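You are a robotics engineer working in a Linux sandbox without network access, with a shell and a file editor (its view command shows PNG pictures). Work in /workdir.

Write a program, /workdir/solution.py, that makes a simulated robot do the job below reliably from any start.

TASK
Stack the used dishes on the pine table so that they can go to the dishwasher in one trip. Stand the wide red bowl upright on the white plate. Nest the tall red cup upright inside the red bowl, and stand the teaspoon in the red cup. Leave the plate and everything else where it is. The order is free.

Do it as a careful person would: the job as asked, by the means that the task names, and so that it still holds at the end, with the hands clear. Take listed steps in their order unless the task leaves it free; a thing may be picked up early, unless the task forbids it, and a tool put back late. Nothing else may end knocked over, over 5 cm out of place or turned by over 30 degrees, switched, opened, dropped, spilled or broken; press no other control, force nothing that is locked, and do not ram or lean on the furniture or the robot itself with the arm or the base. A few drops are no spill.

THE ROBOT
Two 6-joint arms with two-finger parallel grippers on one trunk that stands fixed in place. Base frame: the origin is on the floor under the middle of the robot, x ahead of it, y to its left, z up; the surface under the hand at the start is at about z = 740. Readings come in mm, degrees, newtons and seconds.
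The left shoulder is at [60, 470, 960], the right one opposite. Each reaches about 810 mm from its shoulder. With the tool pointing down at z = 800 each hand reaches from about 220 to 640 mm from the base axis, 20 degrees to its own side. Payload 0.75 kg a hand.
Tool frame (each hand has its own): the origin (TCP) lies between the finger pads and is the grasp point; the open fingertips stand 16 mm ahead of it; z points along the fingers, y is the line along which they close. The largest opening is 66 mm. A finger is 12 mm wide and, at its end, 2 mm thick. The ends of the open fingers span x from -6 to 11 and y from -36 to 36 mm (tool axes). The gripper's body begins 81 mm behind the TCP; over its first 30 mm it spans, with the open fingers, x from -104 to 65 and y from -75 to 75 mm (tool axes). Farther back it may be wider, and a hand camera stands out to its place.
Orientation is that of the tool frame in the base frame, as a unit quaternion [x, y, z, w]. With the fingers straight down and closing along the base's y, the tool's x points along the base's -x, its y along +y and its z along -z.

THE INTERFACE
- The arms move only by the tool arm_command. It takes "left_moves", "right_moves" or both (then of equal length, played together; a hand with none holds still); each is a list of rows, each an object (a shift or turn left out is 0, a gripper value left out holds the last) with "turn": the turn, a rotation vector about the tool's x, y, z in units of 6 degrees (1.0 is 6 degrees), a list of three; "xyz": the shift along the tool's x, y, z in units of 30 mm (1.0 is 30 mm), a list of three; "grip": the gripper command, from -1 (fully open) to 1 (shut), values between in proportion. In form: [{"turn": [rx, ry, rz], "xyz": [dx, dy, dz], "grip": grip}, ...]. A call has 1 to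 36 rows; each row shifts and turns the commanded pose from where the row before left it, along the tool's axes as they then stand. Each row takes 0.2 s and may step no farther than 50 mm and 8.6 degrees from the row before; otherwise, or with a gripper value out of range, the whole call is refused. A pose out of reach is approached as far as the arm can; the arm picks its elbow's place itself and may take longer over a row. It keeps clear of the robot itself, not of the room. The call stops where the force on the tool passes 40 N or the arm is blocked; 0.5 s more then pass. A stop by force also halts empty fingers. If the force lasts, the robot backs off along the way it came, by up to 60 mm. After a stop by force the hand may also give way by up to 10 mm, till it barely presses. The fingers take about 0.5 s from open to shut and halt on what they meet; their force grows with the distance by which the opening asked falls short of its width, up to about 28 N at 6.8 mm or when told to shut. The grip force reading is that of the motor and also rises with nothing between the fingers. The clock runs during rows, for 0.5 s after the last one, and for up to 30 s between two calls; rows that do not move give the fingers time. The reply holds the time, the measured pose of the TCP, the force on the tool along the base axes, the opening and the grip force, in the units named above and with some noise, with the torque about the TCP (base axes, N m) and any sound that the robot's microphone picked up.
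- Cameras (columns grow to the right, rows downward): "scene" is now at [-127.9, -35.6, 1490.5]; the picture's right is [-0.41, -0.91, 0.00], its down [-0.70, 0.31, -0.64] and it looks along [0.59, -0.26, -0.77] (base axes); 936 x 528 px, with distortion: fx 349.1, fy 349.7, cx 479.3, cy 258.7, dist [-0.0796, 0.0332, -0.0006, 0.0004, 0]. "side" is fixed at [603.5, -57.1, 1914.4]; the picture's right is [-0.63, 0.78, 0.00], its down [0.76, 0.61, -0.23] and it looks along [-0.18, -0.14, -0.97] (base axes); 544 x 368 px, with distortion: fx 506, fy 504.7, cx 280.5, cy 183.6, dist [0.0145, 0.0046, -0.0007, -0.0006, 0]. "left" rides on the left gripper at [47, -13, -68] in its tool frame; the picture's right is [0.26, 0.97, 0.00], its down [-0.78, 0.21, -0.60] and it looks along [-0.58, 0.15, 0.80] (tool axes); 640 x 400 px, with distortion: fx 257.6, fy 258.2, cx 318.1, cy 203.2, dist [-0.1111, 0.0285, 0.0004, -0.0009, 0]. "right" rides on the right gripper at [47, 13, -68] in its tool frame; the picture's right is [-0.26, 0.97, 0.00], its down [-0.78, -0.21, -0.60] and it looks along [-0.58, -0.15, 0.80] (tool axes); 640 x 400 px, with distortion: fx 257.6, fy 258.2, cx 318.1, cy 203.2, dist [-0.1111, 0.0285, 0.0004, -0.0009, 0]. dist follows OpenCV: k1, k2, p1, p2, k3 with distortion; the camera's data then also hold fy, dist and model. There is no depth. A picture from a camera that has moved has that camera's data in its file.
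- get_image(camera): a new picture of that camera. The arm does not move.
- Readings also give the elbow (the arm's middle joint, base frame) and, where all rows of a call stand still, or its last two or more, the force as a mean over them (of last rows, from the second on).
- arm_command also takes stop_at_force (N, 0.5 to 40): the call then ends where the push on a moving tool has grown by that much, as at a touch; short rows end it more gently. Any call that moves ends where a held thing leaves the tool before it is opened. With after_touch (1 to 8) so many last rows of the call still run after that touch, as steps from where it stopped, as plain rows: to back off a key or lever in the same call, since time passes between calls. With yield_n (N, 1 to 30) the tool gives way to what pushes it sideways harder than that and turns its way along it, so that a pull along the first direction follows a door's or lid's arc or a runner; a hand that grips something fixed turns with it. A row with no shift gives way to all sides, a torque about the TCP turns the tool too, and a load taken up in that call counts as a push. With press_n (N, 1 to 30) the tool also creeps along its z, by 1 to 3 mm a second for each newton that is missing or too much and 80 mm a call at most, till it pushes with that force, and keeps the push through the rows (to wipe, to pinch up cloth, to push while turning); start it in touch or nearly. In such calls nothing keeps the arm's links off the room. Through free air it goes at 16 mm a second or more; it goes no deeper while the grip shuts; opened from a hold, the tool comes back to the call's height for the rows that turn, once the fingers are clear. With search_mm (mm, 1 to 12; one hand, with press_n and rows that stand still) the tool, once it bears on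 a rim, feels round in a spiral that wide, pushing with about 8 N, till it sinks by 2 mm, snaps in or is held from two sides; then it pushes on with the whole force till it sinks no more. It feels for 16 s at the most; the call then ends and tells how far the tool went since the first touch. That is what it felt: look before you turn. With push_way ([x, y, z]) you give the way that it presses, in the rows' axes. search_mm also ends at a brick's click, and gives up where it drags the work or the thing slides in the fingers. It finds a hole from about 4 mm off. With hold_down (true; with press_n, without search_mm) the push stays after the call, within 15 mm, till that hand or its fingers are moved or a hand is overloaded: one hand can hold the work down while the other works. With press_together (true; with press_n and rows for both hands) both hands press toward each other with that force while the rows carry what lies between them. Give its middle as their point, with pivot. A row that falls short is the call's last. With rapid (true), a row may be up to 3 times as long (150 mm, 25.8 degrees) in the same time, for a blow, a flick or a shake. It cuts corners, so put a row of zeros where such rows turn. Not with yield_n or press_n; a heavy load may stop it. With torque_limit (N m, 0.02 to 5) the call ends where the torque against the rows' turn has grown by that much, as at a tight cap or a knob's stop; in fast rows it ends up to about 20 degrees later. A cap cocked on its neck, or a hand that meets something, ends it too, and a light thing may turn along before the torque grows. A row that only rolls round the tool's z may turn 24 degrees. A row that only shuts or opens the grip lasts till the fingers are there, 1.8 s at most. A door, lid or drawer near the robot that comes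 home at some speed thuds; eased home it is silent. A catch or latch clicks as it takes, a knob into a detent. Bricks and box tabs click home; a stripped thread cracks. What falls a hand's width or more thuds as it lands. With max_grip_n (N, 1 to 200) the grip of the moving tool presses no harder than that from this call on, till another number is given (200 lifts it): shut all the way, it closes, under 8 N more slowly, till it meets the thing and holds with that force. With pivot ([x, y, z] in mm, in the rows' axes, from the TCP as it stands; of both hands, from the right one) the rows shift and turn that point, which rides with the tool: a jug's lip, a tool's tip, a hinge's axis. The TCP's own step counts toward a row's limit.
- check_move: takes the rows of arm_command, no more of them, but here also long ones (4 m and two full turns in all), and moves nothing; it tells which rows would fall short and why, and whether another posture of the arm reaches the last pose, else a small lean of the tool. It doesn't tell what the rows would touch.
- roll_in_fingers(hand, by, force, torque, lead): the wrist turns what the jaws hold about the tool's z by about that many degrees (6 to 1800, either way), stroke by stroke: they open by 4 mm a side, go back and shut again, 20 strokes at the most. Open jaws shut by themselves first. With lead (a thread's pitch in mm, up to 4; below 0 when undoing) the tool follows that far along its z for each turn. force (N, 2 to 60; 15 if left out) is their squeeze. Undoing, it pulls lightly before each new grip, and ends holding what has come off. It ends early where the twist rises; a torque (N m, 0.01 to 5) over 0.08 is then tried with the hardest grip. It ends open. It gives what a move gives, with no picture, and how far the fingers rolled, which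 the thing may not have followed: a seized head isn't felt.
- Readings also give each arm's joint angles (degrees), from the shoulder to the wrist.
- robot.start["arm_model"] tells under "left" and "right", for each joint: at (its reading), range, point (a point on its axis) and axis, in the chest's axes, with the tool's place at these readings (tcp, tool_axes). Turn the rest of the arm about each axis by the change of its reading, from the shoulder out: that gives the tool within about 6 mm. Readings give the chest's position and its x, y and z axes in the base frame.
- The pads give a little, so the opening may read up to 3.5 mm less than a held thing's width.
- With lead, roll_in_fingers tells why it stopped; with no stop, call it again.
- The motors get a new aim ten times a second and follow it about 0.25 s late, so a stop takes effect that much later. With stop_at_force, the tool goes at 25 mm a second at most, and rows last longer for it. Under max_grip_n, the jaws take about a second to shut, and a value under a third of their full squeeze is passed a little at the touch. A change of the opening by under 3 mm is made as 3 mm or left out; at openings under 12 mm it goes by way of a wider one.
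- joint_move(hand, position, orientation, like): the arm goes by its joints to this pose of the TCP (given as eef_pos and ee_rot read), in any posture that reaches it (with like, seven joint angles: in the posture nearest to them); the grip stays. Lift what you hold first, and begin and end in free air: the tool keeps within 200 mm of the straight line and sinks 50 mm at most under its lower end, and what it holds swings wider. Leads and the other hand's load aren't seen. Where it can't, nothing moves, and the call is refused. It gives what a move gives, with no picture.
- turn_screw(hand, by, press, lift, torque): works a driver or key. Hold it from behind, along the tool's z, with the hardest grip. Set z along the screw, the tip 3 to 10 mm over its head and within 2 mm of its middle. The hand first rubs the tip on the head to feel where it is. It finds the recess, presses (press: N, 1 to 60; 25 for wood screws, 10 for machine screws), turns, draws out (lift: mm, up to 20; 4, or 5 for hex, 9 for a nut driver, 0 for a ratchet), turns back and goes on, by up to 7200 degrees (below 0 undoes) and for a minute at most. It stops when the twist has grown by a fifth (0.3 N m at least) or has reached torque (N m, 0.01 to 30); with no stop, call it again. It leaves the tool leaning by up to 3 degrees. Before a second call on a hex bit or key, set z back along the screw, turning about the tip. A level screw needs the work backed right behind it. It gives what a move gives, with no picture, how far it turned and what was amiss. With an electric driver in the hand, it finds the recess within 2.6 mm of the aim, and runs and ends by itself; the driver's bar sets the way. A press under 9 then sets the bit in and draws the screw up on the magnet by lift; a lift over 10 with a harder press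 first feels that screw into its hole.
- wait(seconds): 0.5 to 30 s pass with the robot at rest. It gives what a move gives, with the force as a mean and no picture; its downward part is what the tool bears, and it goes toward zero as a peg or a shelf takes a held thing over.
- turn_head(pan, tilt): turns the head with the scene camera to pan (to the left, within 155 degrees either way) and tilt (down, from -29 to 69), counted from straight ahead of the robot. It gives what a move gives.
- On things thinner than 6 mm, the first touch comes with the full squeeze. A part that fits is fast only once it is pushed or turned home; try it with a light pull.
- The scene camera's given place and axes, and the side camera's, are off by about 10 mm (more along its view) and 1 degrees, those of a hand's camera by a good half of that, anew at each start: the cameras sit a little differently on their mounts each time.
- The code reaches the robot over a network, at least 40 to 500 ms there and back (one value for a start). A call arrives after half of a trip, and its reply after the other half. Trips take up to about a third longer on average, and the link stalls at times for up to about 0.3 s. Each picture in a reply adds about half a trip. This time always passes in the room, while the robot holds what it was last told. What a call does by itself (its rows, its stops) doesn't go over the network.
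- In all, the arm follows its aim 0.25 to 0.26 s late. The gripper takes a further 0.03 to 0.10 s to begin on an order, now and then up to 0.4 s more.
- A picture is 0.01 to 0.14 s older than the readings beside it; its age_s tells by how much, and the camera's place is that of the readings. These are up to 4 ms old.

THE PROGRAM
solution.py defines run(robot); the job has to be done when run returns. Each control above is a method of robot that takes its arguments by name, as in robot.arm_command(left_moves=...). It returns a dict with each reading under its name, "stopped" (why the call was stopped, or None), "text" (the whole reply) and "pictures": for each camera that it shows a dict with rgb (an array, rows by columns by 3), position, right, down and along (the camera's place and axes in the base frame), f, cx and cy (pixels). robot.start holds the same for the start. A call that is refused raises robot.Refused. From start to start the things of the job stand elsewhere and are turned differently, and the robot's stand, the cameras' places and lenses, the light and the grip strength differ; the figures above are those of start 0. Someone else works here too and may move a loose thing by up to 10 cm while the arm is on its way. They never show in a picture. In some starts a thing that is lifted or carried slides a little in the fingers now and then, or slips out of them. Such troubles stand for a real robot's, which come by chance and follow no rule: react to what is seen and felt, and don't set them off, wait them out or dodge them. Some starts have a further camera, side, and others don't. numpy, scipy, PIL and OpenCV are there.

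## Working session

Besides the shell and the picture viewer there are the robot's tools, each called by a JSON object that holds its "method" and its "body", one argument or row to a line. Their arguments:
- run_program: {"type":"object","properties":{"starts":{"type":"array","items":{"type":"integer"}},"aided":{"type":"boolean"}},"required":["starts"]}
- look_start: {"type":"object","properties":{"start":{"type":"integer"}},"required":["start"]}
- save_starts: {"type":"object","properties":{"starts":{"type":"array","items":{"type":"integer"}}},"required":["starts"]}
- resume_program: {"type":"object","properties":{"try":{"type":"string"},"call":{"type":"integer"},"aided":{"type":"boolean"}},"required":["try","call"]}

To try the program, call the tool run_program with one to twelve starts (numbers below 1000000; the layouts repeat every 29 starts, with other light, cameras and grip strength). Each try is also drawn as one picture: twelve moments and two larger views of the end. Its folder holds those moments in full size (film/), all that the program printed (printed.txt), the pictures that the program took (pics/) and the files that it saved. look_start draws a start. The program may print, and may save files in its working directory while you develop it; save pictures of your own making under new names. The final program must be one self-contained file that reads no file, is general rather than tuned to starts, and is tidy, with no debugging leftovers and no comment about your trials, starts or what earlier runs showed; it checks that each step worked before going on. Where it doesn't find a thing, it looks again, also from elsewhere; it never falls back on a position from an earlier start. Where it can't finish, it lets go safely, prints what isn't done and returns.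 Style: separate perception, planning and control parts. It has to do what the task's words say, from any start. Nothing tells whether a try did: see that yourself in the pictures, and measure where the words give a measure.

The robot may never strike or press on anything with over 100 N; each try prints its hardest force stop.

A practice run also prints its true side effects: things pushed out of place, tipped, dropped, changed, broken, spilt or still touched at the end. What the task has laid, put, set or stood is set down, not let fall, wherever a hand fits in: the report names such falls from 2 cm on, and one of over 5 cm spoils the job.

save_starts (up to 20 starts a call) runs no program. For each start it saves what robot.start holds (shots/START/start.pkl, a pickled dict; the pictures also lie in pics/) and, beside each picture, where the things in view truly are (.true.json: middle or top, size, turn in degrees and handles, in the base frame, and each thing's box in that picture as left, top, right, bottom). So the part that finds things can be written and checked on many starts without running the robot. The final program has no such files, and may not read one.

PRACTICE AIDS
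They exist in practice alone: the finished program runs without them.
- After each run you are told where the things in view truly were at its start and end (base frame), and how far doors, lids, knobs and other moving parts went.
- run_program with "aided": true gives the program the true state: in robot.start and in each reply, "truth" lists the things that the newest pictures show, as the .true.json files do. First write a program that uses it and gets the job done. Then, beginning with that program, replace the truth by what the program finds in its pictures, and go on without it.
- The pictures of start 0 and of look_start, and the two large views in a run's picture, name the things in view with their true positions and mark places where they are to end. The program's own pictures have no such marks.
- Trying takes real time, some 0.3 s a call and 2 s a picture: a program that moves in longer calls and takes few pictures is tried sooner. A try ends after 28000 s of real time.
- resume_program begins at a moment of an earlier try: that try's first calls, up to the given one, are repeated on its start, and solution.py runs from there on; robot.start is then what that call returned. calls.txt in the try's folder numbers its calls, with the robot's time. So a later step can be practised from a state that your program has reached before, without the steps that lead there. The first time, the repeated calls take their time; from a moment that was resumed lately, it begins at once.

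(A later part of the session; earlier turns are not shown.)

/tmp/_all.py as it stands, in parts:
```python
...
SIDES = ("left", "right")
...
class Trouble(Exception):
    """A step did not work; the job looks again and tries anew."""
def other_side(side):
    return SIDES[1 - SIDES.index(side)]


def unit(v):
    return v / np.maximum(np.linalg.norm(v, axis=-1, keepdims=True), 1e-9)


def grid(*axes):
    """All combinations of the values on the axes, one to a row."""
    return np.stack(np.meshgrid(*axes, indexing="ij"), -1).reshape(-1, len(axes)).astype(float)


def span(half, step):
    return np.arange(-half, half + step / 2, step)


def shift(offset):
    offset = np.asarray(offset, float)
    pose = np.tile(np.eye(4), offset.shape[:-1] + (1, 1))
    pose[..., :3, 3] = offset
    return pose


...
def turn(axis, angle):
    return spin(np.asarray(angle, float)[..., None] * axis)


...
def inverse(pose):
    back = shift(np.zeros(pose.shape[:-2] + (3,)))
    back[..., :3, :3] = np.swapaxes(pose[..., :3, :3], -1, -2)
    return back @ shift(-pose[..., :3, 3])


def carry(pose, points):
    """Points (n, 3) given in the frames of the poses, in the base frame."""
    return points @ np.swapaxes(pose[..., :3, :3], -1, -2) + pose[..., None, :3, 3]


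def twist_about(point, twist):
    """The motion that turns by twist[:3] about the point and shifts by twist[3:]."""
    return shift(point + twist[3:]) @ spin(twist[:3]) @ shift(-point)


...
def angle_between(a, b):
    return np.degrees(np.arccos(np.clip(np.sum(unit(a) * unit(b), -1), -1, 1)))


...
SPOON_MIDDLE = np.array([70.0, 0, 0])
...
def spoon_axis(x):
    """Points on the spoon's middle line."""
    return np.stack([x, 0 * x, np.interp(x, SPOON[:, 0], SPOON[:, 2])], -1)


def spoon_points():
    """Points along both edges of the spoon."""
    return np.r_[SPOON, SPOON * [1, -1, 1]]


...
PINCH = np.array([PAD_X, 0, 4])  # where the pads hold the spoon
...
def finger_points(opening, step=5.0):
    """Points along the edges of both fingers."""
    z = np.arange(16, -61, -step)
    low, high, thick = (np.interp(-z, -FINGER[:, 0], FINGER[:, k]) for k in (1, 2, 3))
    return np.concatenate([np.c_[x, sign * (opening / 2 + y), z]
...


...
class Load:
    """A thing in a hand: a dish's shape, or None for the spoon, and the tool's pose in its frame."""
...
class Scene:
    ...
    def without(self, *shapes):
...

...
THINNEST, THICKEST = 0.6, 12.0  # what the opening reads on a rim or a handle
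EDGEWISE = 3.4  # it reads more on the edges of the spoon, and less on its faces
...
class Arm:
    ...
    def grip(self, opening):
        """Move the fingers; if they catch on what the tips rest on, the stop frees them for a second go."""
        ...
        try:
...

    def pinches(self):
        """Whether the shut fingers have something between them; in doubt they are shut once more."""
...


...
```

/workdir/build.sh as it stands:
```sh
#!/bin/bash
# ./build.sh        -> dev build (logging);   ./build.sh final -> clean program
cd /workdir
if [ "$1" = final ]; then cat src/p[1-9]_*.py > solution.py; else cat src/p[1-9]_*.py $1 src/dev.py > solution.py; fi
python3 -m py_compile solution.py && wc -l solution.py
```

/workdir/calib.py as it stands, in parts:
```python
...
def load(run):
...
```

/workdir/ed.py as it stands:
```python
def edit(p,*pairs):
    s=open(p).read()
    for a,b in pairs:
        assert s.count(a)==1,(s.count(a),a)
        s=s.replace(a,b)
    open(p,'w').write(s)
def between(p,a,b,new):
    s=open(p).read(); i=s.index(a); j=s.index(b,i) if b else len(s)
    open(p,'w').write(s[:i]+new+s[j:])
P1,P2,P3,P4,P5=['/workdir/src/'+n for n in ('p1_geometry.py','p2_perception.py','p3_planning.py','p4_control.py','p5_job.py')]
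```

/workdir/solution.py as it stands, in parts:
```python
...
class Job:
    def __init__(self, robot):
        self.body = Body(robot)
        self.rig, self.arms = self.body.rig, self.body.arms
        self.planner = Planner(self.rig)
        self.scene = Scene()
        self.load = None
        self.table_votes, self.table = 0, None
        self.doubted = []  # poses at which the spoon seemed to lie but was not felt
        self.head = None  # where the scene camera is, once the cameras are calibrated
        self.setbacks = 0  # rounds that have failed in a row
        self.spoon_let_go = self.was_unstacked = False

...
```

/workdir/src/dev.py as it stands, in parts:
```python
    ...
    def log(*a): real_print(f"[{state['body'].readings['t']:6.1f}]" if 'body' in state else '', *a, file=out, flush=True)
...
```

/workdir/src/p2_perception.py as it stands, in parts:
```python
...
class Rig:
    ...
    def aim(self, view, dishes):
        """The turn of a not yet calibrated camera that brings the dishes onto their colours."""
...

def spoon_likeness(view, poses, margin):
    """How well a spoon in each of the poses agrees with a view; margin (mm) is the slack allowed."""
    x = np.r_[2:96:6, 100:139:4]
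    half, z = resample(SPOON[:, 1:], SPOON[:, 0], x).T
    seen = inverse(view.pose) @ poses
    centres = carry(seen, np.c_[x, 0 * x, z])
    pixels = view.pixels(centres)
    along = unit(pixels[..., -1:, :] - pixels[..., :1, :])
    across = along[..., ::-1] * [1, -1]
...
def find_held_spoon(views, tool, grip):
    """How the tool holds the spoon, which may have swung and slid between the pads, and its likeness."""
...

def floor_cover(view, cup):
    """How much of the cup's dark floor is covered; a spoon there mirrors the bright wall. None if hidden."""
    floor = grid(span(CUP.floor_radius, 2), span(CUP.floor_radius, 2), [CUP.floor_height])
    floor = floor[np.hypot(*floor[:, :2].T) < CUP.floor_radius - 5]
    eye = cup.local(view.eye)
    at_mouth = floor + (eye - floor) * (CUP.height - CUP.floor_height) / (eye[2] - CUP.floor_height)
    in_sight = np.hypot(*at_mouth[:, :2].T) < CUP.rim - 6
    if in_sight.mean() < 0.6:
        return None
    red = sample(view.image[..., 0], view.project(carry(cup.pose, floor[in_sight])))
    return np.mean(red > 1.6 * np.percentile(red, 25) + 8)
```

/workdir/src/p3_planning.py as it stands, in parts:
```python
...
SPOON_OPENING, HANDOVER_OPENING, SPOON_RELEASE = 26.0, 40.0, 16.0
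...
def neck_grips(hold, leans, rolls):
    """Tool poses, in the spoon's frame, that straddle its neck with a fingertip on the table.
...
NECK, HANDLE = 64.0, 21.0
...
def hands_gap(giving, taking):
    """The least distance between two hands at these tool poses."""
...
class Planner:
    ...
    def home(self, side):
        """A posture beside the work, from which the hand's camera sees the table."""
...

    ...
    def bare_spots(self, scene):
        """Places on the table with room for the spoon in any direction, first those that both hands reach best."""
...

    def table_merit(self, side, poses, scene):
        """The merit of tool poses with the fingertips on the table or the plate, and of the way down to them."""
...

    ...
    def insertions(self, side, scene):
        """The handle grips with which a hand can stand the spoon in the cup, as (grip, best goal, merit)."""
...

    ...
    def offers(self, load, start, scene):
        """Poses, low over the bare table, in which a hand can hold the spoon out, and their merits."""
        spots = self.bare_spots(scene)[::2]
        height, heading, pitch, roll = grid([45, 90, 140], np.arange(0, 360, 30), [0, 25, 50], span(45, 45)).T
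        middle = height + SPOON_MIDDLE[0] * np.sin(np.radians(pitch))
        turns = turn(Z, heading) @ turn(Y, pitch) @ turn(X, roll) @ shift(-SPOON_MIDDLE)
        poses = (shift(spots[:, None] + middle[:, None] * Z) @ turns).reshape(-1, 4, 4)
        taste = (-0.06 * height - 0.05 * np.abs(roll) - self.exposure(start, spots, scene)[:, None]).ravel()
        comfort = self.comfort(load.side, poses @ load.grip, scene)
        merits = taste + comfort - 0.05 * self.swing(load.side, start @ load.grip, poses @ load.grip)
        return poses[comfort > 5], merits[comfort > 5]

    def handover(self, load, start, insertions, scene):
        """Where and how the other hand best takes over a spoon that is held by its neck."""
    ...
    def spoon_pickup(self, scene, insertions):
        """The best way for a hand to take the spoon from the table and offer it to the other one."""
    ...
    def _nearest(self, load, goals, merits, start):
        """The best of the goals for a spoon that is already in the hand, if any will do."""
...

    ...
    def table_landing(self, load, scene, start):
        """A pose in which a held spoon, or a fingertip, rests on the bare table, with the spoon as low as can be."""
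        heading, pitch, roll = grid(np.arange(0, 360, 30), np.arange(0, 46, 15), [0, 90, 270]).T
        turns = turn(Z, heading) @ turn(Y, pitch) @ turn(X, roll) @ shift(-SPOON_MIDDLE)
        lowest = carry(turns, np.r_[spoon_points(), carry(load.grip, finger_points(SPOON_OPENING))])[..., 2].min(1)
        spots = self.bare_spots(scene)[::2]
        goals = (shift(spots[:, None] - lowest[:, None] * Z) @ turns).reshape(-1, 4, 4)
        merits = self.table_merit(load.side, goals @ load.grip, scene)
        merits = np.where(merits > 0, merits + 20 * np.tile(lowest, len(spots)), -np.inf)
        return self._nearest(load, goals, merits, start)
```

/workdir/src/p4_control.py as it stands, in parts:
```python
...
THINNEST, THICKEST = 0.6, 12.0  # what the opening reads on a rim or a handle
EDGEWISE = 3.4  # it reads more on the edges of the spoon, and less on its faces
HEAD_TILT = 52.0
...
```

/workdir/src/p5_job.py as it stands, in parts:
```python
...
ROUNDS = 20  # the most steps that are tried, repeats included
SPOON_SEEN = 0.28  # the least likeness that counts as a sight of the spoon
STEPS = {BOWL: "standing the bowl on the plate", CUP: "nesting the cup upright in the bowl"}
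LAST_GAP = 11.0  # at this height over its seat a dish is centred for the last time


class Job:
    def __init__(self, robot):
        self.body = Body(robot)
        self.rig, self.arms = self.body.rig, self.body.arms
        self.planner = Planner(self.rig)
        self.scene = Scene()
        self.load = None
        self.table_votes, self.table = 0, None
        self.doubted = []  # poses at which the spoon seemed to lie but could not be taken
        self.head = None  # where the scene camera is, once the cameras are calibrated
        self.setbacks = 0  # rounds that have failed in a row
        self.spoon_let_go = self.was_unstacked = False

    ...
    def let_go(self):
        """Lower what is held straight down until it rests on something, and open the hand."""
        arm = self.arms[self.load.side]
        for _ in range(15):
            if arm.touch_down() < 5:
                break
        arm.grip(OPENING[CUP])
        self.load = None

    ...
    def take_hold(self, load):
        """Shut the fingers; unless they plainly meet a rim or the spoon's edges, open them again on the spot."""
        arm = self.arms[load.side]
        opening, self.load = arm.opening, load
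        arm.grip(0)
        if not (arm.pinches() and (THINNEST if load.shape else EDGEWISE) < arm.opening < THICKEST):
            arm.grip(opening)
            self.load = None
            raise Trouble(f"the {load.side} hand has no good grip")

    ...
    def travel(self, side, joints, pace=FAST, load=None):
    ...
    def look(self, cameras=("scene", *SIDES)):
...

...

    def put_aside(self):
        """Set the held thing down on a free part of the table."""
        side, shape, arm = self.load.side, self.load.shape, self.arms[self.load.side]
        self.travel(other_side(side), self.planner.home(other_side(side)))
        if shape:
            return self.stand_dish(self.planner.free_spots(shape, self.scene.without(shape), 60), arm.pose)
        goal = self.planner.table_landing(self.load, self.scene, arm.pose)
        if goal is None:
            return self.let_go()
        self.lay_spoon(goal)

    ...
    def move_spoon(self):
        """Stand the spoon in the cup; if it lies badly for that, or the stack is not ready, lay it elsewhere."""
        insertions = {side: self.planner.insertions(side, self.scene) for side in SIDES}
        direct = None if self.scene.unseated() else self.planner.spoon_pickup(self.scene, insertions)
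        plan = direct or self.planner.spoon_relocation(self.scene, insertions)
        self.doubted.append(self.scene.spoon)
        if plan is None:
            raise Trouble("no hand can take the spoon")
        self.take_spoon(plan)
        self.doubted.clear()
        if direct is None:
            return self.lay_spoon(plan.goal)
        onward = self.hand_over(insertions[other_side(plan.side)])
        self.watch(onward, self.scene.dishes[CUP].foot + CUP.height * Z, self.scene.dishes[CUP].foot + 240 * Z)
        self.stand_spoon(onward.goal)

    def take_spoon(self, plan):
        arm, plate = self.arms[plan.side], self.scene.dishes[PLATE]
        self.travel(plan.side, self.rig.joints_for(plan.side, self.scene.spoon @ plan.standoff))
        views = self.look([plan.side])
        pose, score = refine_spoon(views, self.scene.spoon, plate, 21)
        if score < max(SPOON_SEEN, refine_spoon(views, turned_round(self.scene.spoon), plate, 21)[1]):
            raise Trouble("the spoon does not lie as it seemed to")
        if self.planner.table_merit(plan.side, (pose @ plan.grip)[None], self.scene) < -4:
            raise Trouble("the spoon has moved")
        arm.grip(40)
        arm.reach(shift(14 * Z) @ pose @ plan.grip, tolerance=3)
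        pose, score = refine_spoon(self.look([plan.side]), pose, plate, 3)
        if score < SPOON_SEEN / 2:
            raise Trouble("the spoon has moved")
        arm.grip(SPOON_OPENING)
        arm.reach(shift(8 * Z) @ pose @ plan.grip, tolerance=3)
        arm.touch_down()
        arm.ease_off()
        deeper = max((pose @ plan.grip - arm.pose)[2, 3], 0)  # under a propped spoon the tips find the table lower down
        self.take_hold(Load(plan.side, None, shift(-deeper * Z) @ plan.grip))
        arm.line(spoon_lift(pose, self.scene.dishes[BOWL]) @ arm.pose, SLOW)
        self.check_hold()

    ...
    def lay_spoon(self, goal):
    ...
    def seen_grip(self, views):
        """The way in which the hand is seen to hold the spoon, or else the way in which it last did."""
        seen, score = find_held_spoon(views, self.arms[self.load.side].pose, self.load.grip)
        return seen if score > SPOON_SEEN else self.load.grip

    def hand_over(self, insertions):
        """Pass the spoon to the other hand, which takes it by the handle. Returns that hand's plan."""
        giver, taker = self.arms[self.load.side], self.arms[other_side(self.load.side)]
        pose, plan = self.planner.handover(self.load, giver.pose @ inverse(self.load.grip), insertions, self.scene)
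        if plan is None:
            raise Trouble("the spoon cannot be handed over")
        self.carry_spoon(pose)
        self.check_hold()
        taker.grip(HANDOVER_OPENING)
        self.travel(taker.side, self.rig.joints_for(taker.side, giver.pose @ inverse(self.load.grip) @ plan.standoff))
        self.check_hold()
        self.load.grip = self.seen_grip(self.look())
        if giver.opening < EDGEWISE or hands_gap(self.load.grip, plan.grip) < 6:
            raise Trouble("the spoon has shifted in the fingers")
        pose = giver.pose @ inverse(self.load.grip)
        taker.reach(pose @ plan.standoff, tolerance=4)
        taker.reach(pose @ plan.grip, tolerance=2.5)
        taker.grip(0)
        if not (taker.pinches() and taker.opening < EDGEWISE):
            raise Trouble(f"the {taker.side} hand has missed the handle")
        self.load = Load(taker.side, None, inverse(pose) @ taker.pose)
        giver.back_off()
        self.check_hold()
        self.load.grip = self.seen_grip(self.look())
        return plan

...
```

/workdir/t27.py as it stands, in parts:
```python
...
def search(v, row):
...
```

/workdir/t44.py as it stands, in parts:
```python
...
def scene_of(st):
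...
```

```bash
cd /workdir && python3 - <<'E'
import re,glob,collections
a=collections.defaultdict(list)
for f in sorted(glob.glob('runs/0[234]*_start*/out.txt')):
    if int(f[5:8])<28: continue
    ctx=None
    for l in open(f):
        m=re.search(r'\] (take_spoon|hand_over|take_dish|stand_spoon|withdraw)',l)
        if m: ctx=m[1]; n=0
        g=re.search(r'(left|right) grip 0 -> ([\d.]+)',l)
        if g and ctx in('take_spoon','hand_over'): a[ctx].append(float(g[2]))
for k,v in a.items(): print(k,sorted(v))
E
```

```text
take_spoon [0.0, 0.0, 0.0, 0.0, 0.0, 0.0, 0.0, 0.0, 1.3, 1.7, 1.8, 1.9, 1.9, 1.9, 1.9, 1.9, 1.9, 1.9, 1.9, 1.9, 2.0, 2.0, 2.1, 2.1, 3.3, 3.8, 4.2, 4.4, 4.4, 4.5, 4.6, 4.6, 4.7, 4.8, 4.8, 4.8, 4.8, 4.9, 4.9, 4.9, 5.0, 5.0, 5.1, 5.1, 5.1, 5.1, 5.2, 5.2, 5.2, 5.2, 5.2, 5.2, 5.2, 5.2, 5.2, 5.2, 5.2, 5.2, 5.2, 5.2, 5.3, 5.3, 5.3, 5.3, 5.3, 5.3, 5.3, 5.4, 5.4, 5.4, 5.4, 5.4, 5.4, 5.5, 5.5, 5.5, 5.5, 5.5, 5.5, 5.5, 5.6, 5.6, 5.6, 5.6, 5.6, 5.6, 5.6, 5.6, 5.8, 5.8, 5.9, 5.9]
hand_over [0.0, 0.0, 0.0, 0.0, 0.0, 1.1, 1.2, 1.3, 1.4, 1.4, 1.4, 1.4, 1.4, 1.4, 1.4, 1.4, 1.4, 1.5, 1.5, 1.5, 1.5, 1.5, 1.5, 1.6, 1.6, 1.6, 1.6, 1.6, 1.6, 1.6, 1.6, 1.6, 1.6, 1.6, 1.6, 1.7, 1.7, 1.7, 1.7, 1.8, 1.8, 1.8, 1.8, 1.8, 1.9, 1.9, 1.9, 1.9, 1.9, 1.9, 2.0, 2.0, 2.1, 2.1, 8.1]
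```

```bash
cd /workdir && python3 - <<'E'
from ed import *
edit(P4,('EDGEWISE = 3.4','EDGEWISE = 2.8'))
edit(P2,('''def floor_cover(view, cup):''','''def find_pinch(views, tool, grip, edgewise):
    """How the tool holds the spoon by its edges or its faces, which may have rolled there from the given grip."""
    along = carry(grip, PINCH[None])[0, 0]
    axis = unit(spoon_axis(along + 12) - spoon_axis(along - 12))
    normals = np.outer([1, -1], Y if edgewise else np.cross(axis, Y))
    rolls = sorted(np.degrees(np.arctan2(np.cross(grip[:3, 1], normals) @ axis, normals @ grip[:3, 1])), key=abs)
    guesses = [twist_about(spoon_axis(along), np.r_[roll * axis, 0, 0, 0]) @ grip for roll in rolls]
    fits = [find_held_spoon(views, tool, guess) for guess in guesses]
    seen, score = fits[np.argmax([score - 0.001 * abs(roll) for (_, score), roll in zip(fits, rolls)])]
    return seen if score > SPOON_SEEN else guesses[0]


def floor_cover(view, cup):'''),
('''def spoon_likeness(view, poses, margin):''','''SPOON_SEEN = 0.28  # the least likeness that counts as a sight of the spoon


def spoon_likeness(view, poses, margin):'''))
edit(P3,('''        turns = turn(Z, heading) @ turn(Y, pitch) @ turn(X, roll) @ shift(-SPOON_MIDDLE)
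        poses = (shift(spots[:, None] + middle[:, None] * Z) @ turns).reshape(-1, 4, 4)
''','''        upright = np.degrees(np.arctan2(*-load.grip[1:3, 2]))  # the roll that has the fingers pointing down
        turns = turn(Z, heading) @ turn(Y, pitch) @ turn(X, upright + roll) @ shift(-SPOON_MIDDLE)
        poses = (shift(spots[:, None] + middle[:, None] * Z) @ turns).reshape(-1, 4, 4)
'''),
('''grid(np.arange(0, 360, 30), np.arange(0, 46, 15), [0, 90, 270]).T''','''grid(np.arange(0, 360, 30), np.arange(0, 46, 15), span(90, 30)).T'''),
('''        merits = np.where(merits > 0, merits + 20 * np.tile(lowest, len(spots)), -np.inf)
''','''        taste = 20 * lowest - 150 * (np.abs(roll) == 90)  # set on edge, it may fall on its face
        merits = np.where(merits > 0, merits + np.tile(taste, len(spots)), -np.inf)
'''))
edit(P5,('''SPOON_SEEN = 0.28  # the least likeness that counts as a sight of the spoon
''',''),
('poses at which the spoon seemed to lie but could not be taken','poses at which the spoon seemed to lie but was not felt'),
('''"""Shut the fingers; unless they plainly meet a rim or the spoon's edges, open them again on the spot."""''','''"""Shut the fingers; unless they plainly meet a rim or the spoon, open them again on the spot."""'''),
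('''(arm.pinches() and (THINNEST if load.shape else EDGEWISE) < arm.opening < THICKEST)''','''(arm.pinches() and arm.opening < THICKEST)'''),
('''        self.take_spoon(plan)
        self.doubted.clear()
        if direct is None:
            return self.lay_spoon(plan.goal)
''','''        self.take_spoon(plan)
        rolled = self.arms[plan.side].opening < EDGEWISE
        if rolled:
            self.load.grip = self.seen_grip(self.look())
        if direct is None:
            return self.put_aside() if rolled else self.lay_spoon(plan.goal)
'''),
('''        self.take_hold(Load(plan.side, None, shift(-deeper * Z) @ plan.grip))
''','''        self.take_hold(Load(plan.side, None, shift(-deeper * Z) @ plan.grip))
        self.doubted.clear()
'''),
('''        """The way in which the hand is seen to hold the spoon, or else the way in which it last did."""
        seen, score = find_held_spoon(views, self.arms[self.load.side].pose, self.load.grip)
        return seen if score > SPOON_SEEN else self.load.grip
''','''        arm = self.arms[self.load.side]
        return find_pinch(views, arm.pose, self.load.grip, arm.opening > EDGEWISE)
'''),
('''        self.load.grip = self.seen_grip(self.look())
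        if giver.opening < EDGEWISE or hands_gap(self.load.grip, plan.grip) < 6:
            raise Trouble("the spoon has shifted in the fingers")
        pose = giver.pose @ inverse(self.load.grip)
''','''        before, self.load.grip = self.load.grip, self.seen_grip(self.look())
        if angle_between(before[:3, 1], self.load.grip[:3, 1]) > 50 or hands_gap(self.load.grip, plan.grip) < 6:
            raise Trouble("the spoon has shifted in the fingers")
        pose = giver.pose @ inverse(self.load.grip)
'''))
E
cat > t62.py <<'E'
from t44 import *
def face(grip,sign):
    along=carry(grip,PINCH[None])[0,0]; axis=unit(spoon_axis(along+12)-spoon_axis(along-12)); n=sign*np.cross(axis,Y)
    roll=np.degrees(np.arctan2(np.cross(grip[:3,1],n)@axis,n@grip[:3,1]))
    return twist_about(spoon_axis(along),np.r_[roll*axis,0,0,0])@grip,roll
for st in range(int(sys.argv[1]),29,2):
    P,sc,t=scene_of(st); t0=time.time()
    ins={k:P.insertions(k,sc) for k in SIDES}; p=P.spoon_pickup(sc,ins); out=f"{st:2d} "
    tool=shift(45*Z)@sc.spoon@p.grip
    for sign in (1,-1):
        g,roll=face(p.grip,sign); L=Load(p.side,None,g)
        pose,o=P.handover(L,tool@inverse(g),ins[other_side(p.side)],sc)
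        out+=f"| roll{roll:4.0f} "+(f"m{o.merit:3.0f} gap{hands_gap(g,o.grip):.0f} z{carry(pose,SPOON_MIDDLE[None])[0,2]:.0f}" if o else 'NONE')
        G=P.table_landing(L,sc,tool); out+=f" land roll{np.degrees(np.arctan2(G[2,1],G[2,2])):.0f} pitch{angle_between(G[:3,0],Z)-90:.0f} low{carry(G,spoon_points())[:,2].min()-740:.0f} {G[:2,3].round()}" if G is not None else ' noland'
    print(out,f'{time.time()-t0:.1f}s',flush=True)
E
(python3 t62.py 0 > /tmp/a0 & python3 t62.py 1 > /tmp/a1; wait; sort -n /tmp/a0 /tmp/a1 )
```

```text
 0 | roll -90 m 38 gap22 z860 land roll60 pitch0 low4 [351. 155.]| roll  90 m 36 gap22 z860 land roll-60 pitch0 low4 [360. -80.] 4.4s
 1 | roll  90 m-15 gap22 z910 land roll-60 pitch0 low4 [490. 310.]| roll -90 m-16 gap22 z910 land roll60 pitch0 low4 [495.  99.] 3.5s
 2 | roll -98 m 26 gap22 z860 land roll60 pitch0 low2 [490. -30.]| roll  82 m 30 gap23 z934 land roll-60 pitch0 low2 [365.  19.] 4.9s
 3 | roll  90 m 27 gap22 z884 land roll-60 pitch0 low4 [335. 301.]| roll -90 m 35 gap22 z934 land roll60 pitch0 low4 [260. 200.] 3.8s
 4 | roll -90 m 35 gap22 z910 land roll60 pitch0 low4 [445.  99.]| roll  90 m 36 gap22 z910 land roll-60 pitch0 low4 [391.   5.] 3.5s
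 5 | roll  90 m 39 gap23 z884 land roll-60 pitch0 low4 [309. 275.]| roll -90 m 39 gap22 z839 land roll60 pitch0 low4 [535. 139.] 3.7s
 6 | roll -90 m 29 gap22 z910 land roll60 pitch0 low4 [351. 235.]| roll  90 m 29 gap22 z910 land roll-60 pitch0 low4 [551. 115.] 3.8s
 7 | roll  90 m 37 gap23 z884 land roll-60 pitch0 low4 [450. 270.]| roll -90 m 34 gap22 z910 land roll60 pitch0 low4 [260. 160.] 3.6s
 8 | roll  90 m 21 gap22 z884 land roll-60 pitch0 low4 [450. 310.]| roll -90 m 22 gap22 z860 land roll60 pitch0 low4 [495.  99.] 3.1s
 9 | roll -90 m 35 gap22 z884 land roll60 pitch0 low4 [365. 261.]| roll  90 m 33 gap22 z860 land roll-60 pitch0 low4 [511.  35.] 3.7s
10 | roll  90 m 32 gap23 z839 land roll-60 pitch0 low4 [335. 261.]| roll -90 m 37 gap23 z839 land roll60 pitch0 low4 [389.  85.] 3.1s
11 | roll -90 m 20 gap23 z934 land roll60 pitch0 low4 [511. 205.]| roll  90 m 15 gap23 z934 land roll-60 pitch0 low4 [560. 120.] 3.4s
12 | roll -90 m 33 gap18 z880 land roll60 pitch0 low3 [530.  10.]| roll  90 m 36 gap19 z910 land roll-60 pitch0 low3 [525. -21.] 3.5s
13 | roll  90 m -2 gap21 z934 land roll-60 pitch0 low3 [610. 270.]| roll -90 m  2 gap21 z934 land roll60 pitch0 low3 [389. 235.] 3.0s
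14 | roll  90 m -3 gap22 z910 land roll-60 pitch0 low4 [645. 301.]| roll -90 m  3 gap22 z934 land roll60 pitch0 low4 [380. 240.] 2.9s
15 | roll -90 m 29 gap20 z860 land roll60 pitch0 low3 [671. 125.]| roll  90 m 32 gap20 z880 land roll-60 pitch0 low3 [551. -75.] 3.8s
16 | roll  90 m 10 gap22 z910 land roll-60 pitch0 low4 [565. 301.]| roll -90 m 12 gap22 z910 land roll60 pitch0 low4 [269. 235.] 2.7s
17 | roll -90 m 33 gap22 z884 land roll60 pitch0 low4 [365. 261.]| roll  90 m 30 gap23 z910 land roll-60 pitch0 low4 [511.  35.] 3.5s
18 | roll  90 m 43 gap22 z839 land roll-60 pitch0 low4 [269. 165.]| roll -90 m 41 gap21 z815 land roll60 pitch0 low4 [415. -21.] 4.0s
19 | roll -90 m 37 gap22 z884 land roll60 pitch0 low4 [415. -21.]| roll  90 m 38 gap22 z884 land roll-60 pitch0 low4 [229. 165.] 5.0s
20 | roll  90 m -7 gap22 z910 land roll-60 pitch0 low4 [431. 205.]| roll -90 m -3 gap22 z934 land roll60 pitch0 low4 [570.  90.] 3.0s
21 | roll -90 m 34 gap23 z839 land roll60 pitch0 low4 [525. 139.]| roll  90 m 35 gap23 z884 land roll-60 pitch0 low4 [325.  59.] 3.4s
22 | roll -90 m 25 gap22 z910 land roll60 pitch0 low4 [485.  99.]| roll  90 m 25 gap23 z884 land roll-60 pitch0 low4 [405. 139.] 3.1s
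23 | roll  90 m 13 gap22 z860 land roll-60 pitch0 low4 [645. 261.]| roll -90 m 20 gap22 z934 land roll60 pitch0 low4 [290. 310.] 3.0s
24 | roll  90 m 39 gap22 z839 land roll-60 pitch0 low4 [485. 101.]| roll -90 m 40 gap22 z839 land roll60 pitch0 low4 [295. 221.] 3.6s
25 | roll  90 m 36 gap22 z839 land roll-60 pitch0 low4 [445.  99.]| roll -90 m 34 gap22 z839 land roll60 pitch0 low4 [530.  50.] 5.4s
26 | roll -66 m  7 gap23 z880 land roll60 pitch0 low0 [610.  50.]| roll 114 m  5 gap19 z910 land roll-60 pitch0 low0 [450. 170.] 2.7s
27 | roll  90 m 41 gap22 z860 land roll-60 pitch0 low4 [255.  99.]| roll -90 m 40 gap22 z860 land roll60 pitch0 low4 [415. -61.] 3.6s
28 | roll 106 m  7 gap22 z910 land roll-60 pitch0 low0 [645. 261.]| roll -74 m 18 gap25 z934 land roll60 pitch0 low0 [255. 301.] 3.0s
```

```bash
cd /workdir && python3 - <<'E'
from ed import *
edit(P5,('''            self.put_aside()
        self.load = None''','''            self.put_aside(self.arms[self.load.side].pose)
        self.load = None'''),
('self.put_aside() if rolled else','self.put_aside(plan.goal @ plan.grip) if rolled else'),
('''    def put_aside(self):
        """Set the held thing down on a free part of the table."""
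        side, shape, arm = self.load.side, self.load.shape, self.arms[self.load.side]
''','''    def put_aside(self, aim):
        """Set the held thing down on a free part of the table, with the tool near its aim."""
        side, shape = self.load.side, self.load.shape
'''),
('''self.scene.without(shape), 60), arm.pose)
        goal = self.planner.table_landing(self.load, self.scene, arm.pose)''','''self.scene.without(shape), 60), aim)
        goal = self.planner.table_landing(self.load, self.scene, aim)'''))
E
cat > src/x9.py <<'E'

ROUNDS = 9
OFFERING_GRIPS = neck_grips(NECK, np.arange(-45, 16, 7.5), [-28, 28])
E
./build.sh src/x9.py
```

```text
2290 solution.py
```

{"method": "run_program", "body": {
  "starts": [55,31,34,39],
  "aided": true
}}

```text
start 55: the program ran to its end; ended at 225 s after 178 calls; force stops 0; side effects: none; picture: runs/041_start55/film.png
truly, at the start (base frame, mm): red bowl middle [694.0, -168.0, 785.0], turned -7.0 degrees; side plate middle [429.0, -20.0, 750.0], turned -145.0 degrees; red cup middle [558.0, -289.0, 813.0], turned -6.0 degrees; teaspoon middle [670.0, 214.0, 747.0], turned 95.0 degrees
truly, at the end (base frame, mm): red bowl middle [432.0, -18.0, 791.0], turned -4.0 degrees; side plate middle [429.0, -20.0, 750.0], turned -145.0 degrees; red cup middle [432.0, -19.0, 840.0], turned -14.0 degrees; teaspoon middle [444.0, -25.0, 839.0], turned 151.0 degrees
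Done: the bowl is on the plate, the cup in the bowl and the spoon in the cup.

start 31: the program ran to its end; ended at 305 s after 224 calls; force stops 0; side effects: none; picture: runs/041_start31/film.png
truly, at the start (base frame, mm): red bowl middle [587.0, -100.0, 785.0], turned -85.0 degrees; side plate middle [320.0, -115.0, 750.0], turned -180.0 degrees; red cup middle [499.0, -239.0, 813.0], turned 36.0 degrees; teaspoon middle [277.0, 72.0, 747.0], turned 88.0 degrees
truly, at the end (base frame, mm): red bowl middle [321.0, -115.0, 791.0], turned -148.0 degrees; side plate middle [320.0, -115.0, 750.0], turned 180.0 degrees; red cup middle [320.0, -115.0, 840.0], turned 43.0 degrees; teaspoon middle [313.0, -131.0, 839.0], turned 52.0 degrees
Trying again: the spoon has shifted in the fingers
Done: the bowl is on the plate, the cup in the bowl and the spoon in the cup.

start 34: the program ran to its end; ended at 254 s after 183 calls; force stops 0; side effects: none; picture: runs/041_start34/film.png
truly, at the start (base frame, mm): red bowl middle [531.0, -80.0, 785.0], turned 25.0 degrees; side plate middle [317.0, -145.0, 750.0], turned -86.0 degrees; red cup middle [481.0, -330.0, 813.0], turned -36.0 degrees; teaspoon middle [484.0, 187.0, 747.0], turned 12.0 degrees
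truly, at the end (base frame, mm): red bowl middle [318.0, -144.0, 791.0], turned 38.0 degrees; side plate middle [317.0, -145.0, 750.0], turned -86.0 degrees; red cup middle [319.0, -146.0, 840.0], turned -37.0 degrees; teaspoon middle [320.0, -161.0, 839.0], turned 94.0 degrees
Done: the bowl is on the plate, the cup in the bowl and the spoon in the cup.

start 39: the program ran to its end; ended at 232 s after 179 calls; force stops 0; side effects: none; picture: runs/041_start39/film.png
truly, at the start (base frame, mm): red bowl middle [586.0, -80.0, 785.0], turned -161.0 degrees; side plate middle [292.0, -60.0, 750.0], turned 121.0 degrees; red cup middle [476.0, -337.0, 813.0], turned -40.0 degrees; teaspoon middle [376.0, 142.0, 747.0], turned -9.0 degrees
truly, at the end (base frame, mm): red bowl middle [295.0, -59.0, 791.0], turned -86.0 degrees; side plate middle [292.0, -60.0, 750.0], turned 121.0 degrees; red cup middle [295.0, -59.0, 840.0], turned -37.0 degrees; teaspoon middle [287.0, -71.0, 839.0], turned 82.0 degrees
Done: the bowl is on the plate, the cup in the bowl and the spoon in the cup.
```

```bash
cd /workdir && for s in 55 31 34 39; do echo == $s; sed -n '/move_spoon/,$p' runs/041_start$s/out.txt | grep -E "TROUBLE|grip 0|touch|held|put_aside|lay_spoon|spoon \['l[0-9]*'\] 0\.[5-9]" | cut -c1-200; done
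```

```text
== 55
[ 137.1]    spoon ['l48'] 0.78 [671.8 208.6 747. ] yaw 95 z 742 err[ 1.8 -5.4  0. ] T(95.0, 0, [740.0, 754.0])
[ 140.5]    spoon ['l49'] 0.76 [672.5 208.6 747. ] yaw 94 z 742 err[ 2.5 -5.4  0. ] T(95.0, 0, [740.0, 754.0])
[ 144.7]    touch [669.1 195.8 766.4] [-19.2, 9.4, 7.4] tips 743.5
[ 146.8]    left grip 0 -> 2.0 28.8 [668.5 196.1 765.3] F [-2.9, 1.6, 3.3]
[ 148.3]    held ['s50', 'l51', 'r52'] 0.49 [667.4 210.2 764.7] yaw 107 z 755 err[ 3.4 -5.8 -1.3] T(107.0, 65, [746.0, 785.0]) change [0. 5. 0.] hold [61.6 13.1  8.1]
[ 148.3]    held ['s50', 'l51', 'r52'] 0.40 [672.2 205.9 769.5] yaw 87 z 752 err[  8.2 -10.1   3.5] T(107.0, 65, [746.0, 785.0]) change [ 0. -1.  0.] hold [ 65.4 -10.1   9.8]
[ 160.2]    held ['s53', 'l54', 'r55'] 0.61 [612.   46.4 884.7] yaw 91 z 877 err[-1.  -0.6  1.7] T(90.0, 44, [868.0, 898.0]) change [ 0.   0.5 -0. ] hold [56.6  8.6  8.1]
[ 160.2]    held ['s53', 'l54', 'r55'] 0.47 [619.3  40.4 887.4] yaw 78 z 872 err[ 6.3 -6.6  4.4] T(90.0, 44, [868.0, 898.0]) change [0. 0. 0.] hold [ 61.2 -12.3  10. ]
[ 167.1]    right grip 0 -> 1.6 29.5 [610.   -8.2 880.7] F [-12.3, -10.7, 6.0]
[ 171.4]    held ['s56', 'l57', 'r58'] 0.84 [612.7  47.4 882.7] yaw 90 z 873 err[ 0.7 -0.6  0.7] T(92.0, 44, [864.0, 900.0]) change [ 0.1  1.  -1.5] hold [21.2  0.3  1.4]
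[ 171.4]    held ['s56', 'l57', 'r58'] 0.55 [616.5  54.4 889.4] yaw 79 z 876 err[4.5 6.4 7.4] T(92.0, 44, [864.0, 900.0]) change [-0.   6.5  0.5] hold [13.   0.5  2.7]
[ 184.8]    held ['s59', 'l60'] 0.63 [436.4 -19.2 988.3] yaw -113 z 919 err[ 0.4 -4.2 -2.7] T(-122.0, 93, [919.0, 1062.0]) change [-0.1  2.5  1. ] hold [21.2  0.3  1.4]
[ 184.8]    held ['s59', 'l60'] 0.45 [439.  -20.4 988.1] yaw -155 z 919 err[ 3.  -5.4 -2.9] T(-122.0, 93, [919.0, 1062.0]) change [ 0.1 -5.  -1.5] hold [21.  -1.8  3.1]
[ 189.2]    held ['s62', 'l63'] 0.70 [ 436.6  -15.2 1008.6] yaw -115 z 939 err[ 0.6 -3.2 -2.4] T(-126.0, 92, [939.0, 1082.0]) change [-0.1  2.   1. ] hold [21.2  0.3  1.4]
[ 189.2]    held ['s62', 'l63'] 0.53 [ 439.   -16.5 1008.4] yaw -177 z 939 err[ 3.  -4.5 -2.6] T(-126.0, 92, [939.0, 1082.0]) change [ 0.1 -4.5 -1.5] hold [21.  -1.8  3.1]
== 31
[ 160.4]    touch [286.6  65.3 763.2] [-6.0, 9.4, 9.7] tips 742.2
[ 162.6]    left grip 0 -> 1.9 33.1 [285.4  65.8 762.8] F [5.5, -6.0, 3.5]
[ 164.3]    held ['s50', 'l51', 'r52'] 0.67 [277.4  72.1 776.5] yaw 79 z 765 err[ 3.4 -4.9  2.5] T(78.0, 57, [754.0, 794.0]) change [0. 2. 0.] hold [65.5 -6.7  8.6]
[ 164.3]    held ['s50', 'l51', 'r52'] 0.45 [273.2  69.4 783.1] yaw 94 z 757 err[-0.8 -7.6  9.1] T(78.0, 57, [754.0, 794.0]) change [-1.5 -0.5  6.3] hold [67.   3.  11.2]
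[ 176.7]    held ['s53', 'l54', 'r55'] 0.41 [328.4  84.7 830.1] yaw 32 z 778 err[ 4.4 -3.3  9.1] T(27.0, 89, [777.0, 866.0]) change [-2.5 -2.  20.4] hold [66.5 -1.5  8.6]
[ 176.7]    held ['s53', 'l54', 'r55'] 0.33 [325.   89.9 827.4] yaw 49 z 793 err[1.  1.9 6.4] T(27.0, 89, [777.0, 866.0]) change [0. 0. 0.] hold [65.2  5.2 10.3]
[ 176.7] TROUBLE the spoon has shifted in the fingers
[ 176.7] put_aside
[ 182.7] lay_spoon
[ 192.2]    touch [286.4 201.  766.3] [0.4, -0.6, 5.5] tips 750.1
[ 224.1]    touch [281.8 195.8 764. ] [-4.4, 4.7, 11.8] tips 742.0
[ 226.3]    left grip 0 -> 1.9 33.2 [281.4 196.1 764.8] F [-6.0, 5.7, 4.7]
[ 228.0]    held ['s61', 'l62', 'r63'] 0.74 [280.9 207.8 783.8] yaw 40 z 774 err[ 4.9 -7.2  2.8] T(39.0, 57, [762.0, 801.0]) change [ 0.1  4.  -1. ] hold [65.3 -7.5 10.1]
[ 228.0]    held ['s61', 'l62', 'r63'] 0.43 [276.8 211.4 789.5] yaw 55 z 762 err[ 0.8 -3.6  8.5] T(39.0, 57, [762.0, 801.0]) change [-2.4 -0.  10.2] hold [65.3  6.   9.8]
[ 241.7]    held ['s64', 'l65', 'r66'] 0.71 [322.7 164.8 883.5] yaw 59 z 829 err[ 5.7 -5.2  4.5] T(58.0, 88, [816.0, 943.0]) change [0. 0. 0.] hold [65.5 -9.   9.1]
[ 241.7]    held ['s64', 'l65', 'r66'] 0.45 [316.6 167.7 884.6] yaw 86 z 832 err[-0.4 -2.3  5.6] T(58.0, 88, [816.0, 943.0]) change [ 0.2  0.  -1. ] hold [65.3  9.  10.3]
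[ 249.1]    right grip 0 -> 1.5 32.6 [310.4 134.9 925.6] F [-9.8, -21.4, -0.5]
[ 253.4]    held ['s67', 'l68', 'r69'] 0.78 [323.1 163.3 884.8] yaw 58 z 830 err[ 5.1 -7.7  5.8] T(57.0, 89, [816.0, 942.0]) change [0. 1. 0.] hold [23.2 -0.1  3.2]
[ 253.4]    held ['s67', 'l68', 'r69'] 0.57 [324.9 163.2 882.7] yaw 71 z 829 err[ 6.9 -7.8  3.7] T(57.0, 89, [816.0, 942.0]) change [ 0. -3.  0.] hold [21.3  0.8  1.9]
[ 262.8]    held ['s70', 'l71'] 0.42 [ 317.8 -122.2 1002.2] yaw -90 z 932 err[ 3.8 -4.2  6.2] T(-69.0, 95, [925.0, 1068.0]) change [-0.7 -1.   6.5] hold [23.1  2.2  4.1]
[ 262.8]    held ['s70', 'l71'] 0.35 [ 316.8 -119.9 1002.3] yaw -178 z 933 err[ 2.8 -1.9  6.3] T(-69.0, 95, [925.0, 1068.0]) change [ 0.4  0.  -3.5] hold [23.3 -1.4  2.4]
[ 268.3]    held ['s73', 'l74'] 0.36 [ 323.5 -118.1 1005. ] yaw 7 z 935 err[ 5.5 -4.1  1. ] T(-13.0, 95, [934.0, 1075.0]) change [-0.5 -0.   4. ] hold [19.2  1.4  3.2]
[ 268.3]    held ['s73', 'l74'] 0.24 [ 323.2 -121.8 1008.8] yaw 102 z 939 err[ 5.2 -7.8  4.8] T(-13.0, 95, [934.0, 1075.0]) change [ 0.2 -3.5 -1.5] hold [23.3  3.8  1.9]
== 34
[ 156.6]    spoon ['l48'] 0.67 [491.8 188.5 747. ] yaw 12 z 742 err[7.8 1.5 0. ] T(12.0, 0, [740.0, 754.0])
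[ 161.1]    spoon ['l49'] 0.63 [491.5 189.  747. ] yaw 12 z 742 err[7.5 2.  0. ] T(12.0, 0, [740.0, 754.0])
[ 166.0]    touch [488.9 195.6 763.3] [-7.4, 4.6, 11.0] tips 742.1
[ 168.3]    left grip 0 -> 1.9 27.2 [488.6 195.1 763.6] F [-3.5, 1.5, 3.4]
[ 170.1]    held ['s50', 'l51', 'r52'] 0.46 [490.  193.3 776.7] yaw 21 z 765 err[11.   0.3 -3.3] T(24.0, 65, [761.0, 798.0]) change [-0.2  0.   2. ] hold [63.4 15.   9.1]
[ 170.1]    held ['s50', 'l51', 'r52'] 0.37 [487.7 188.4 782.5] yaw 4 z 767 err[ 8.7 -4.6  2.5] T(24.0, 65, [761.0, 798.0]) change [ 0.1 -0.  -0.5] hold [ 65.3 -11.2   9.8]
[ 185.0]    held ['s53', 'l54', 'r55'] 0.32 [456.1  81.6 851.7] yaw 90 z 816 err[ 7.1  0.6 -6.3] T(95.0, 94, [814.0, 902.0]) change [ 0.  -0.  -0.5] hold [63.4 16.5  9.1]
[ 185.0]    held ['s53', 'l54', 'r55'] 0.39 [461.5  81.6 854.8] yaw 73 z 818 err[12.5  0.6 -3.2] T(95.0, 94, [814.0, 902.0]) change [-0.6 -2.5  2.4] hold [ 63.6 -13.5   8.7]
[ 192.6]    right grip 0 -> 1.4 27.1 [453.3  30.7 874.9] F [-13.5, -15.3, 3.9]
[ 196.3]    held ['s56', 'l57', 'r58'] 0.81 [451.8  74.  862.8] yaw 95 z 830 err[ 5.8 -7.   3.8] T(95.0, 94, [815.0, 903.0]) change [-0.4  4.5  4. ] hold [32.2 -2.3  4.4]
[ 196.3]    held ['s56', 'l57', 'r58'] 0.47 [448.   73.  867.5] yaw 85 z 833 err[ 2.  -8.   8.5] T(95.0, 94, [815.0, 903.0]) change [ 0.1 -3.  -2. ] hold [35.5  7.5 -0.4]
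[ 210.9]    held ['s59', 'l60'] 0.42 [ 328.1 -148.7 1004.9] yaw -133 z 935 err[ 7.1 -5.7  4.9] T(-94.0, 95, [929.0, 1071.0]) change [ 0.1 -0.5 -0.5] hold [32.2  1.5  4.4]
[ 210.9]    held ['s59', 'l60'] 0.17 [ 330.3 -148.4 1005. ] yaw 21 z 935 err[ 9.3 -5.4  5. ] T(-94.0, 95, [929.0, 1071.0]) change [-0.4 -6.5  2.5] hold [32.3 -1.5  3.8]
== 39
[ 140.2]    spoon ['l48'] 0.71 [377.6 142.6 747. ] yaw -9 z 742 err[1.6 0.6 0. ] T(-9.0, 0, [740.0, 754.0])
[ 144.1]    spoon ['l49'] 0.67 [379.8 142.3 747. ] yaw -9 z 742 err[3.8 0.3 0. ] T(-9.0, 0, [740.0, 754.0])
[ 149.5]    touch [378.2 149.4 763. ] [-12.4, 9.2, 10.6] tips 741.9
[ 151.7]    left grip 0 -> 1.8 31.9 [378.2 150.1 762.2] F [-8.5, 6.2, 1.1]
[ 153.4]    held ['s50', 'l51', 'r52'] 0.57 [373.3 151.6 775.4] yaw 2 z 765 err[ 2.3  0.6 -1.6] T(4.0, 65, [760.0, 795.0]) change [ 0.   2.5 -0.5] hold [66.3  9.7 10.6]
[ 153.4]    held ['s50', 'l51', 'r52'] 0.43 [373.2 145.7 781. ] yaw -16 z 766 err[ 2.2 -5.3  4. ] T(4.0, 65, [760.0, 795.0]) change [ 0.1 -0.5 -0.5] hold [65.3 -7.5  9.8]
[ 166.2]    held ['s53', 'l54', 'r55'] 0.58 [375.8 155.3 895.4] yaw 62 z 842 err[-0.2  0.3  0.4] T(61.0, 90, [833.0, 958.0]) change [-0.3  2.   2. ] hold [67.3 10.5 10.6]
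[ 166.2]    held ['s53', 'l54', 'r55'] 0.42 [381.  153.9 897. ] yaw 39 z 852 err[ 5.  -1.1  2. ] T(61.0, 90, [833.0, 958.0]) change [  2.2  -1.5 -11.3] hold [68.7 -9.   8.1]
[ 176.6]    right grip 0 -> 1.5 32.2 [358.5 128.9 939.7] F [-2.8, -9.4, 1.7]
[ 180.1]    held ['s56', 'l57', 'r58'] 0.66 [374.1 156.8 898.3] yaw 65 z 843 err[-1.9  0.8  4.3] T(65.0, 92, [831.0, 956.0]) change [ 0.2  2.  -2.5] hold [22.  -2.4  5.2]
[ 180.1]    held ['s56', 'l57', 'r58'] 0.60 [372.4 158.3 900.1] yaw 52 z 845 err[-3.6  2.3  6.1] T(65.0, 92, [831.0, 956.0]) change [-0.1 -3.   1.5] hold [23.4  3.2 -0.2]
[ 195.3]    held ['s59', 'l60'] 0.51 [293.9 -52.8 999.5] yaw -136 z 929 err[-0.1  0.2  2.5] T(-138.0, 96, [926.0, 1067.0]) change [-0.2 -0.   1.5] hold [22.3 -2.4  2.8]
[ 195.3]    held ['s59', 'l60'] 0.27 [ 289.1  -53.7 1000.4] yaw 77 z 930 err[-4.9 -0.7  3.4] T(-138.0, 96, [926.0, 1067.0]) change [ 0.  -0.5  0. ] hold [23.5  7.7 -0.6]
```

```bash
cd /workdir && cat > src/x10.py <<'E'

ROUNDS = 10
def dev_hooks(wrap, log, LOG, state):
    """Practice set-up: the first time, lay the spoon face down instead of standing it in the cup."""
    stand = Job.stand_spoon; done = []
    def other(self, goal):
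        if done: return stand(self, goal)
        done.append(1); P = self.planner; load = self.load; scene = self.scene
        self.travel(other_side(load.side), P.home(other_side(load.side)))
        heading, pitch, roll = grid(np.arange(0, 360, 30), np.arange(0, 61, 10), [180]).T
        turns = turn(Z, heading) @ turn(Y, pitch) @ turn(X, roll) @ shift(-SPOON_MIDDLE)
        lowest = carry(turns, np.r_[spoon_points(), carry(load.grip, finger_points(SPOON_OPENING))])[..., 2].min(1)
        spots = P.bare_spots(scene)[:14]
        goals = (shift(spots[:, None] - lowest[:, None] * Z) @ turns).reshape(-1, 4, 4)
        merits = P.table_merit(load.side, goals @ load.grip, scene)
        merits = np.where(merits > 0, merits + np.tile(3 * lowest, len(spots)), -np.inf)
        g = P._nearest(load, goals, merits, self.arms[load.side].pose)
        log('SETUP', g)
        self.lay_spoon(g)
    Job.stand_spoon = other
E
./build.sh src/x10.py
```

```text
2307 solution.py
```

{"method": "run_program", "body": {
  "starts": [34,39,47],
  "aided": true
}}

```text
start 34: the program ran to its end; ended at 357 s after 242 calls; force stops 0; side effects: none; picture: runs/042_start34/film.png
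truly, at the start (base frame, mm): red bowl middle [531.0, -80.0, 785.0], turned 25.0 degrees; side plate middle [317.0, -145.0, 750.0], turned -86.0 degrees; red cup middle [481.0, -330.0, 813.0], turned -36.0 degrees; teaspoon middle [484.0, 187.0, 747.0], turned 12.0 degrees
truly, at the end (base frame, mm): red bowl middle [317.0, -146.0, 791.0], turned -18.0 degrees; side plate middle [317.0, -145.0, 750.0], turned -86.0 degrees; red cup middle [318.0, -146.0, 840.0], turned -38.0 degrees; teaspoon middle [336.0, -143.0, 839.0], turned -147.0 degrees
Trying again: the bowl has moved
Done: the bowl is on the plate, the cup in the bowl and the spoon in the cup.

start 39: the program ran to its end; ended at 404 s after 282 calls; force stops 0; side effects: none; picture: runs/042_start39/film.png
truly, at the start (base frame, mm): red bowl middle [586.0, -80.0, 785.0], turned -161.0 degrees; side plate middle [292.0, -60.0, 750.0], turned 121.0 degrees; red cup middle [476.0, -337.0, 813.0], turned -40.0 degrees; teaspoon middle [376.0, 142.0, 747.0], turned -9.0 degrees
truly, at the end (base frame, mm): red bowl middle [291.0, -57.0, 791.0], turned -99.0 degrees; side plate middle [292.0, -60.0, 750.0], turned 121.0 degrees; red cup middle [292.0, -57.0, 840.0], turned -33.0 degrees; teaspoon middle [305.0, -56.0, 839.0], turned -150.0 degrees
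Trying again: the left hand has missed the handle
Done: the bowl is on the plate, the cup in the bowl and the spoon in the cup.

start 47: the program ran to its end; ended at 392 s after 256 calls; force stops 0; side effects: none; picture: runs/042_start47/film.png
truly, at the start (base frame, mm): red bowl middle [580.0, -147.0, 785.0], turned 132.0 degrees; side plate middle [321.0, -305.0, 750.0], turned 94.0 degrees; red cup middle [501.0, -423.0, 813.0], turned -155.0 degrees; teaspoon middle [363.0, 46.0, 747.0], turned 42.0 degrees
truly, at the end (base frame, mm): red bowl middle [322.0, -305.0, 791.0], turned 80.0 degrees; side plate middle [321.0, -305.0, 750.0], turned 94.0 degrees; red cup middle [322.0, -305.0, 840.0], turned -157.0 degrees; teaspoon middle [318.0, -307.0, 840.0], turned 17.0 degrees
Trying again: the spoon has shifted in the fingers
Done: the bowl is on the plate, the cup in the bowl and the spoon in the cup.
```

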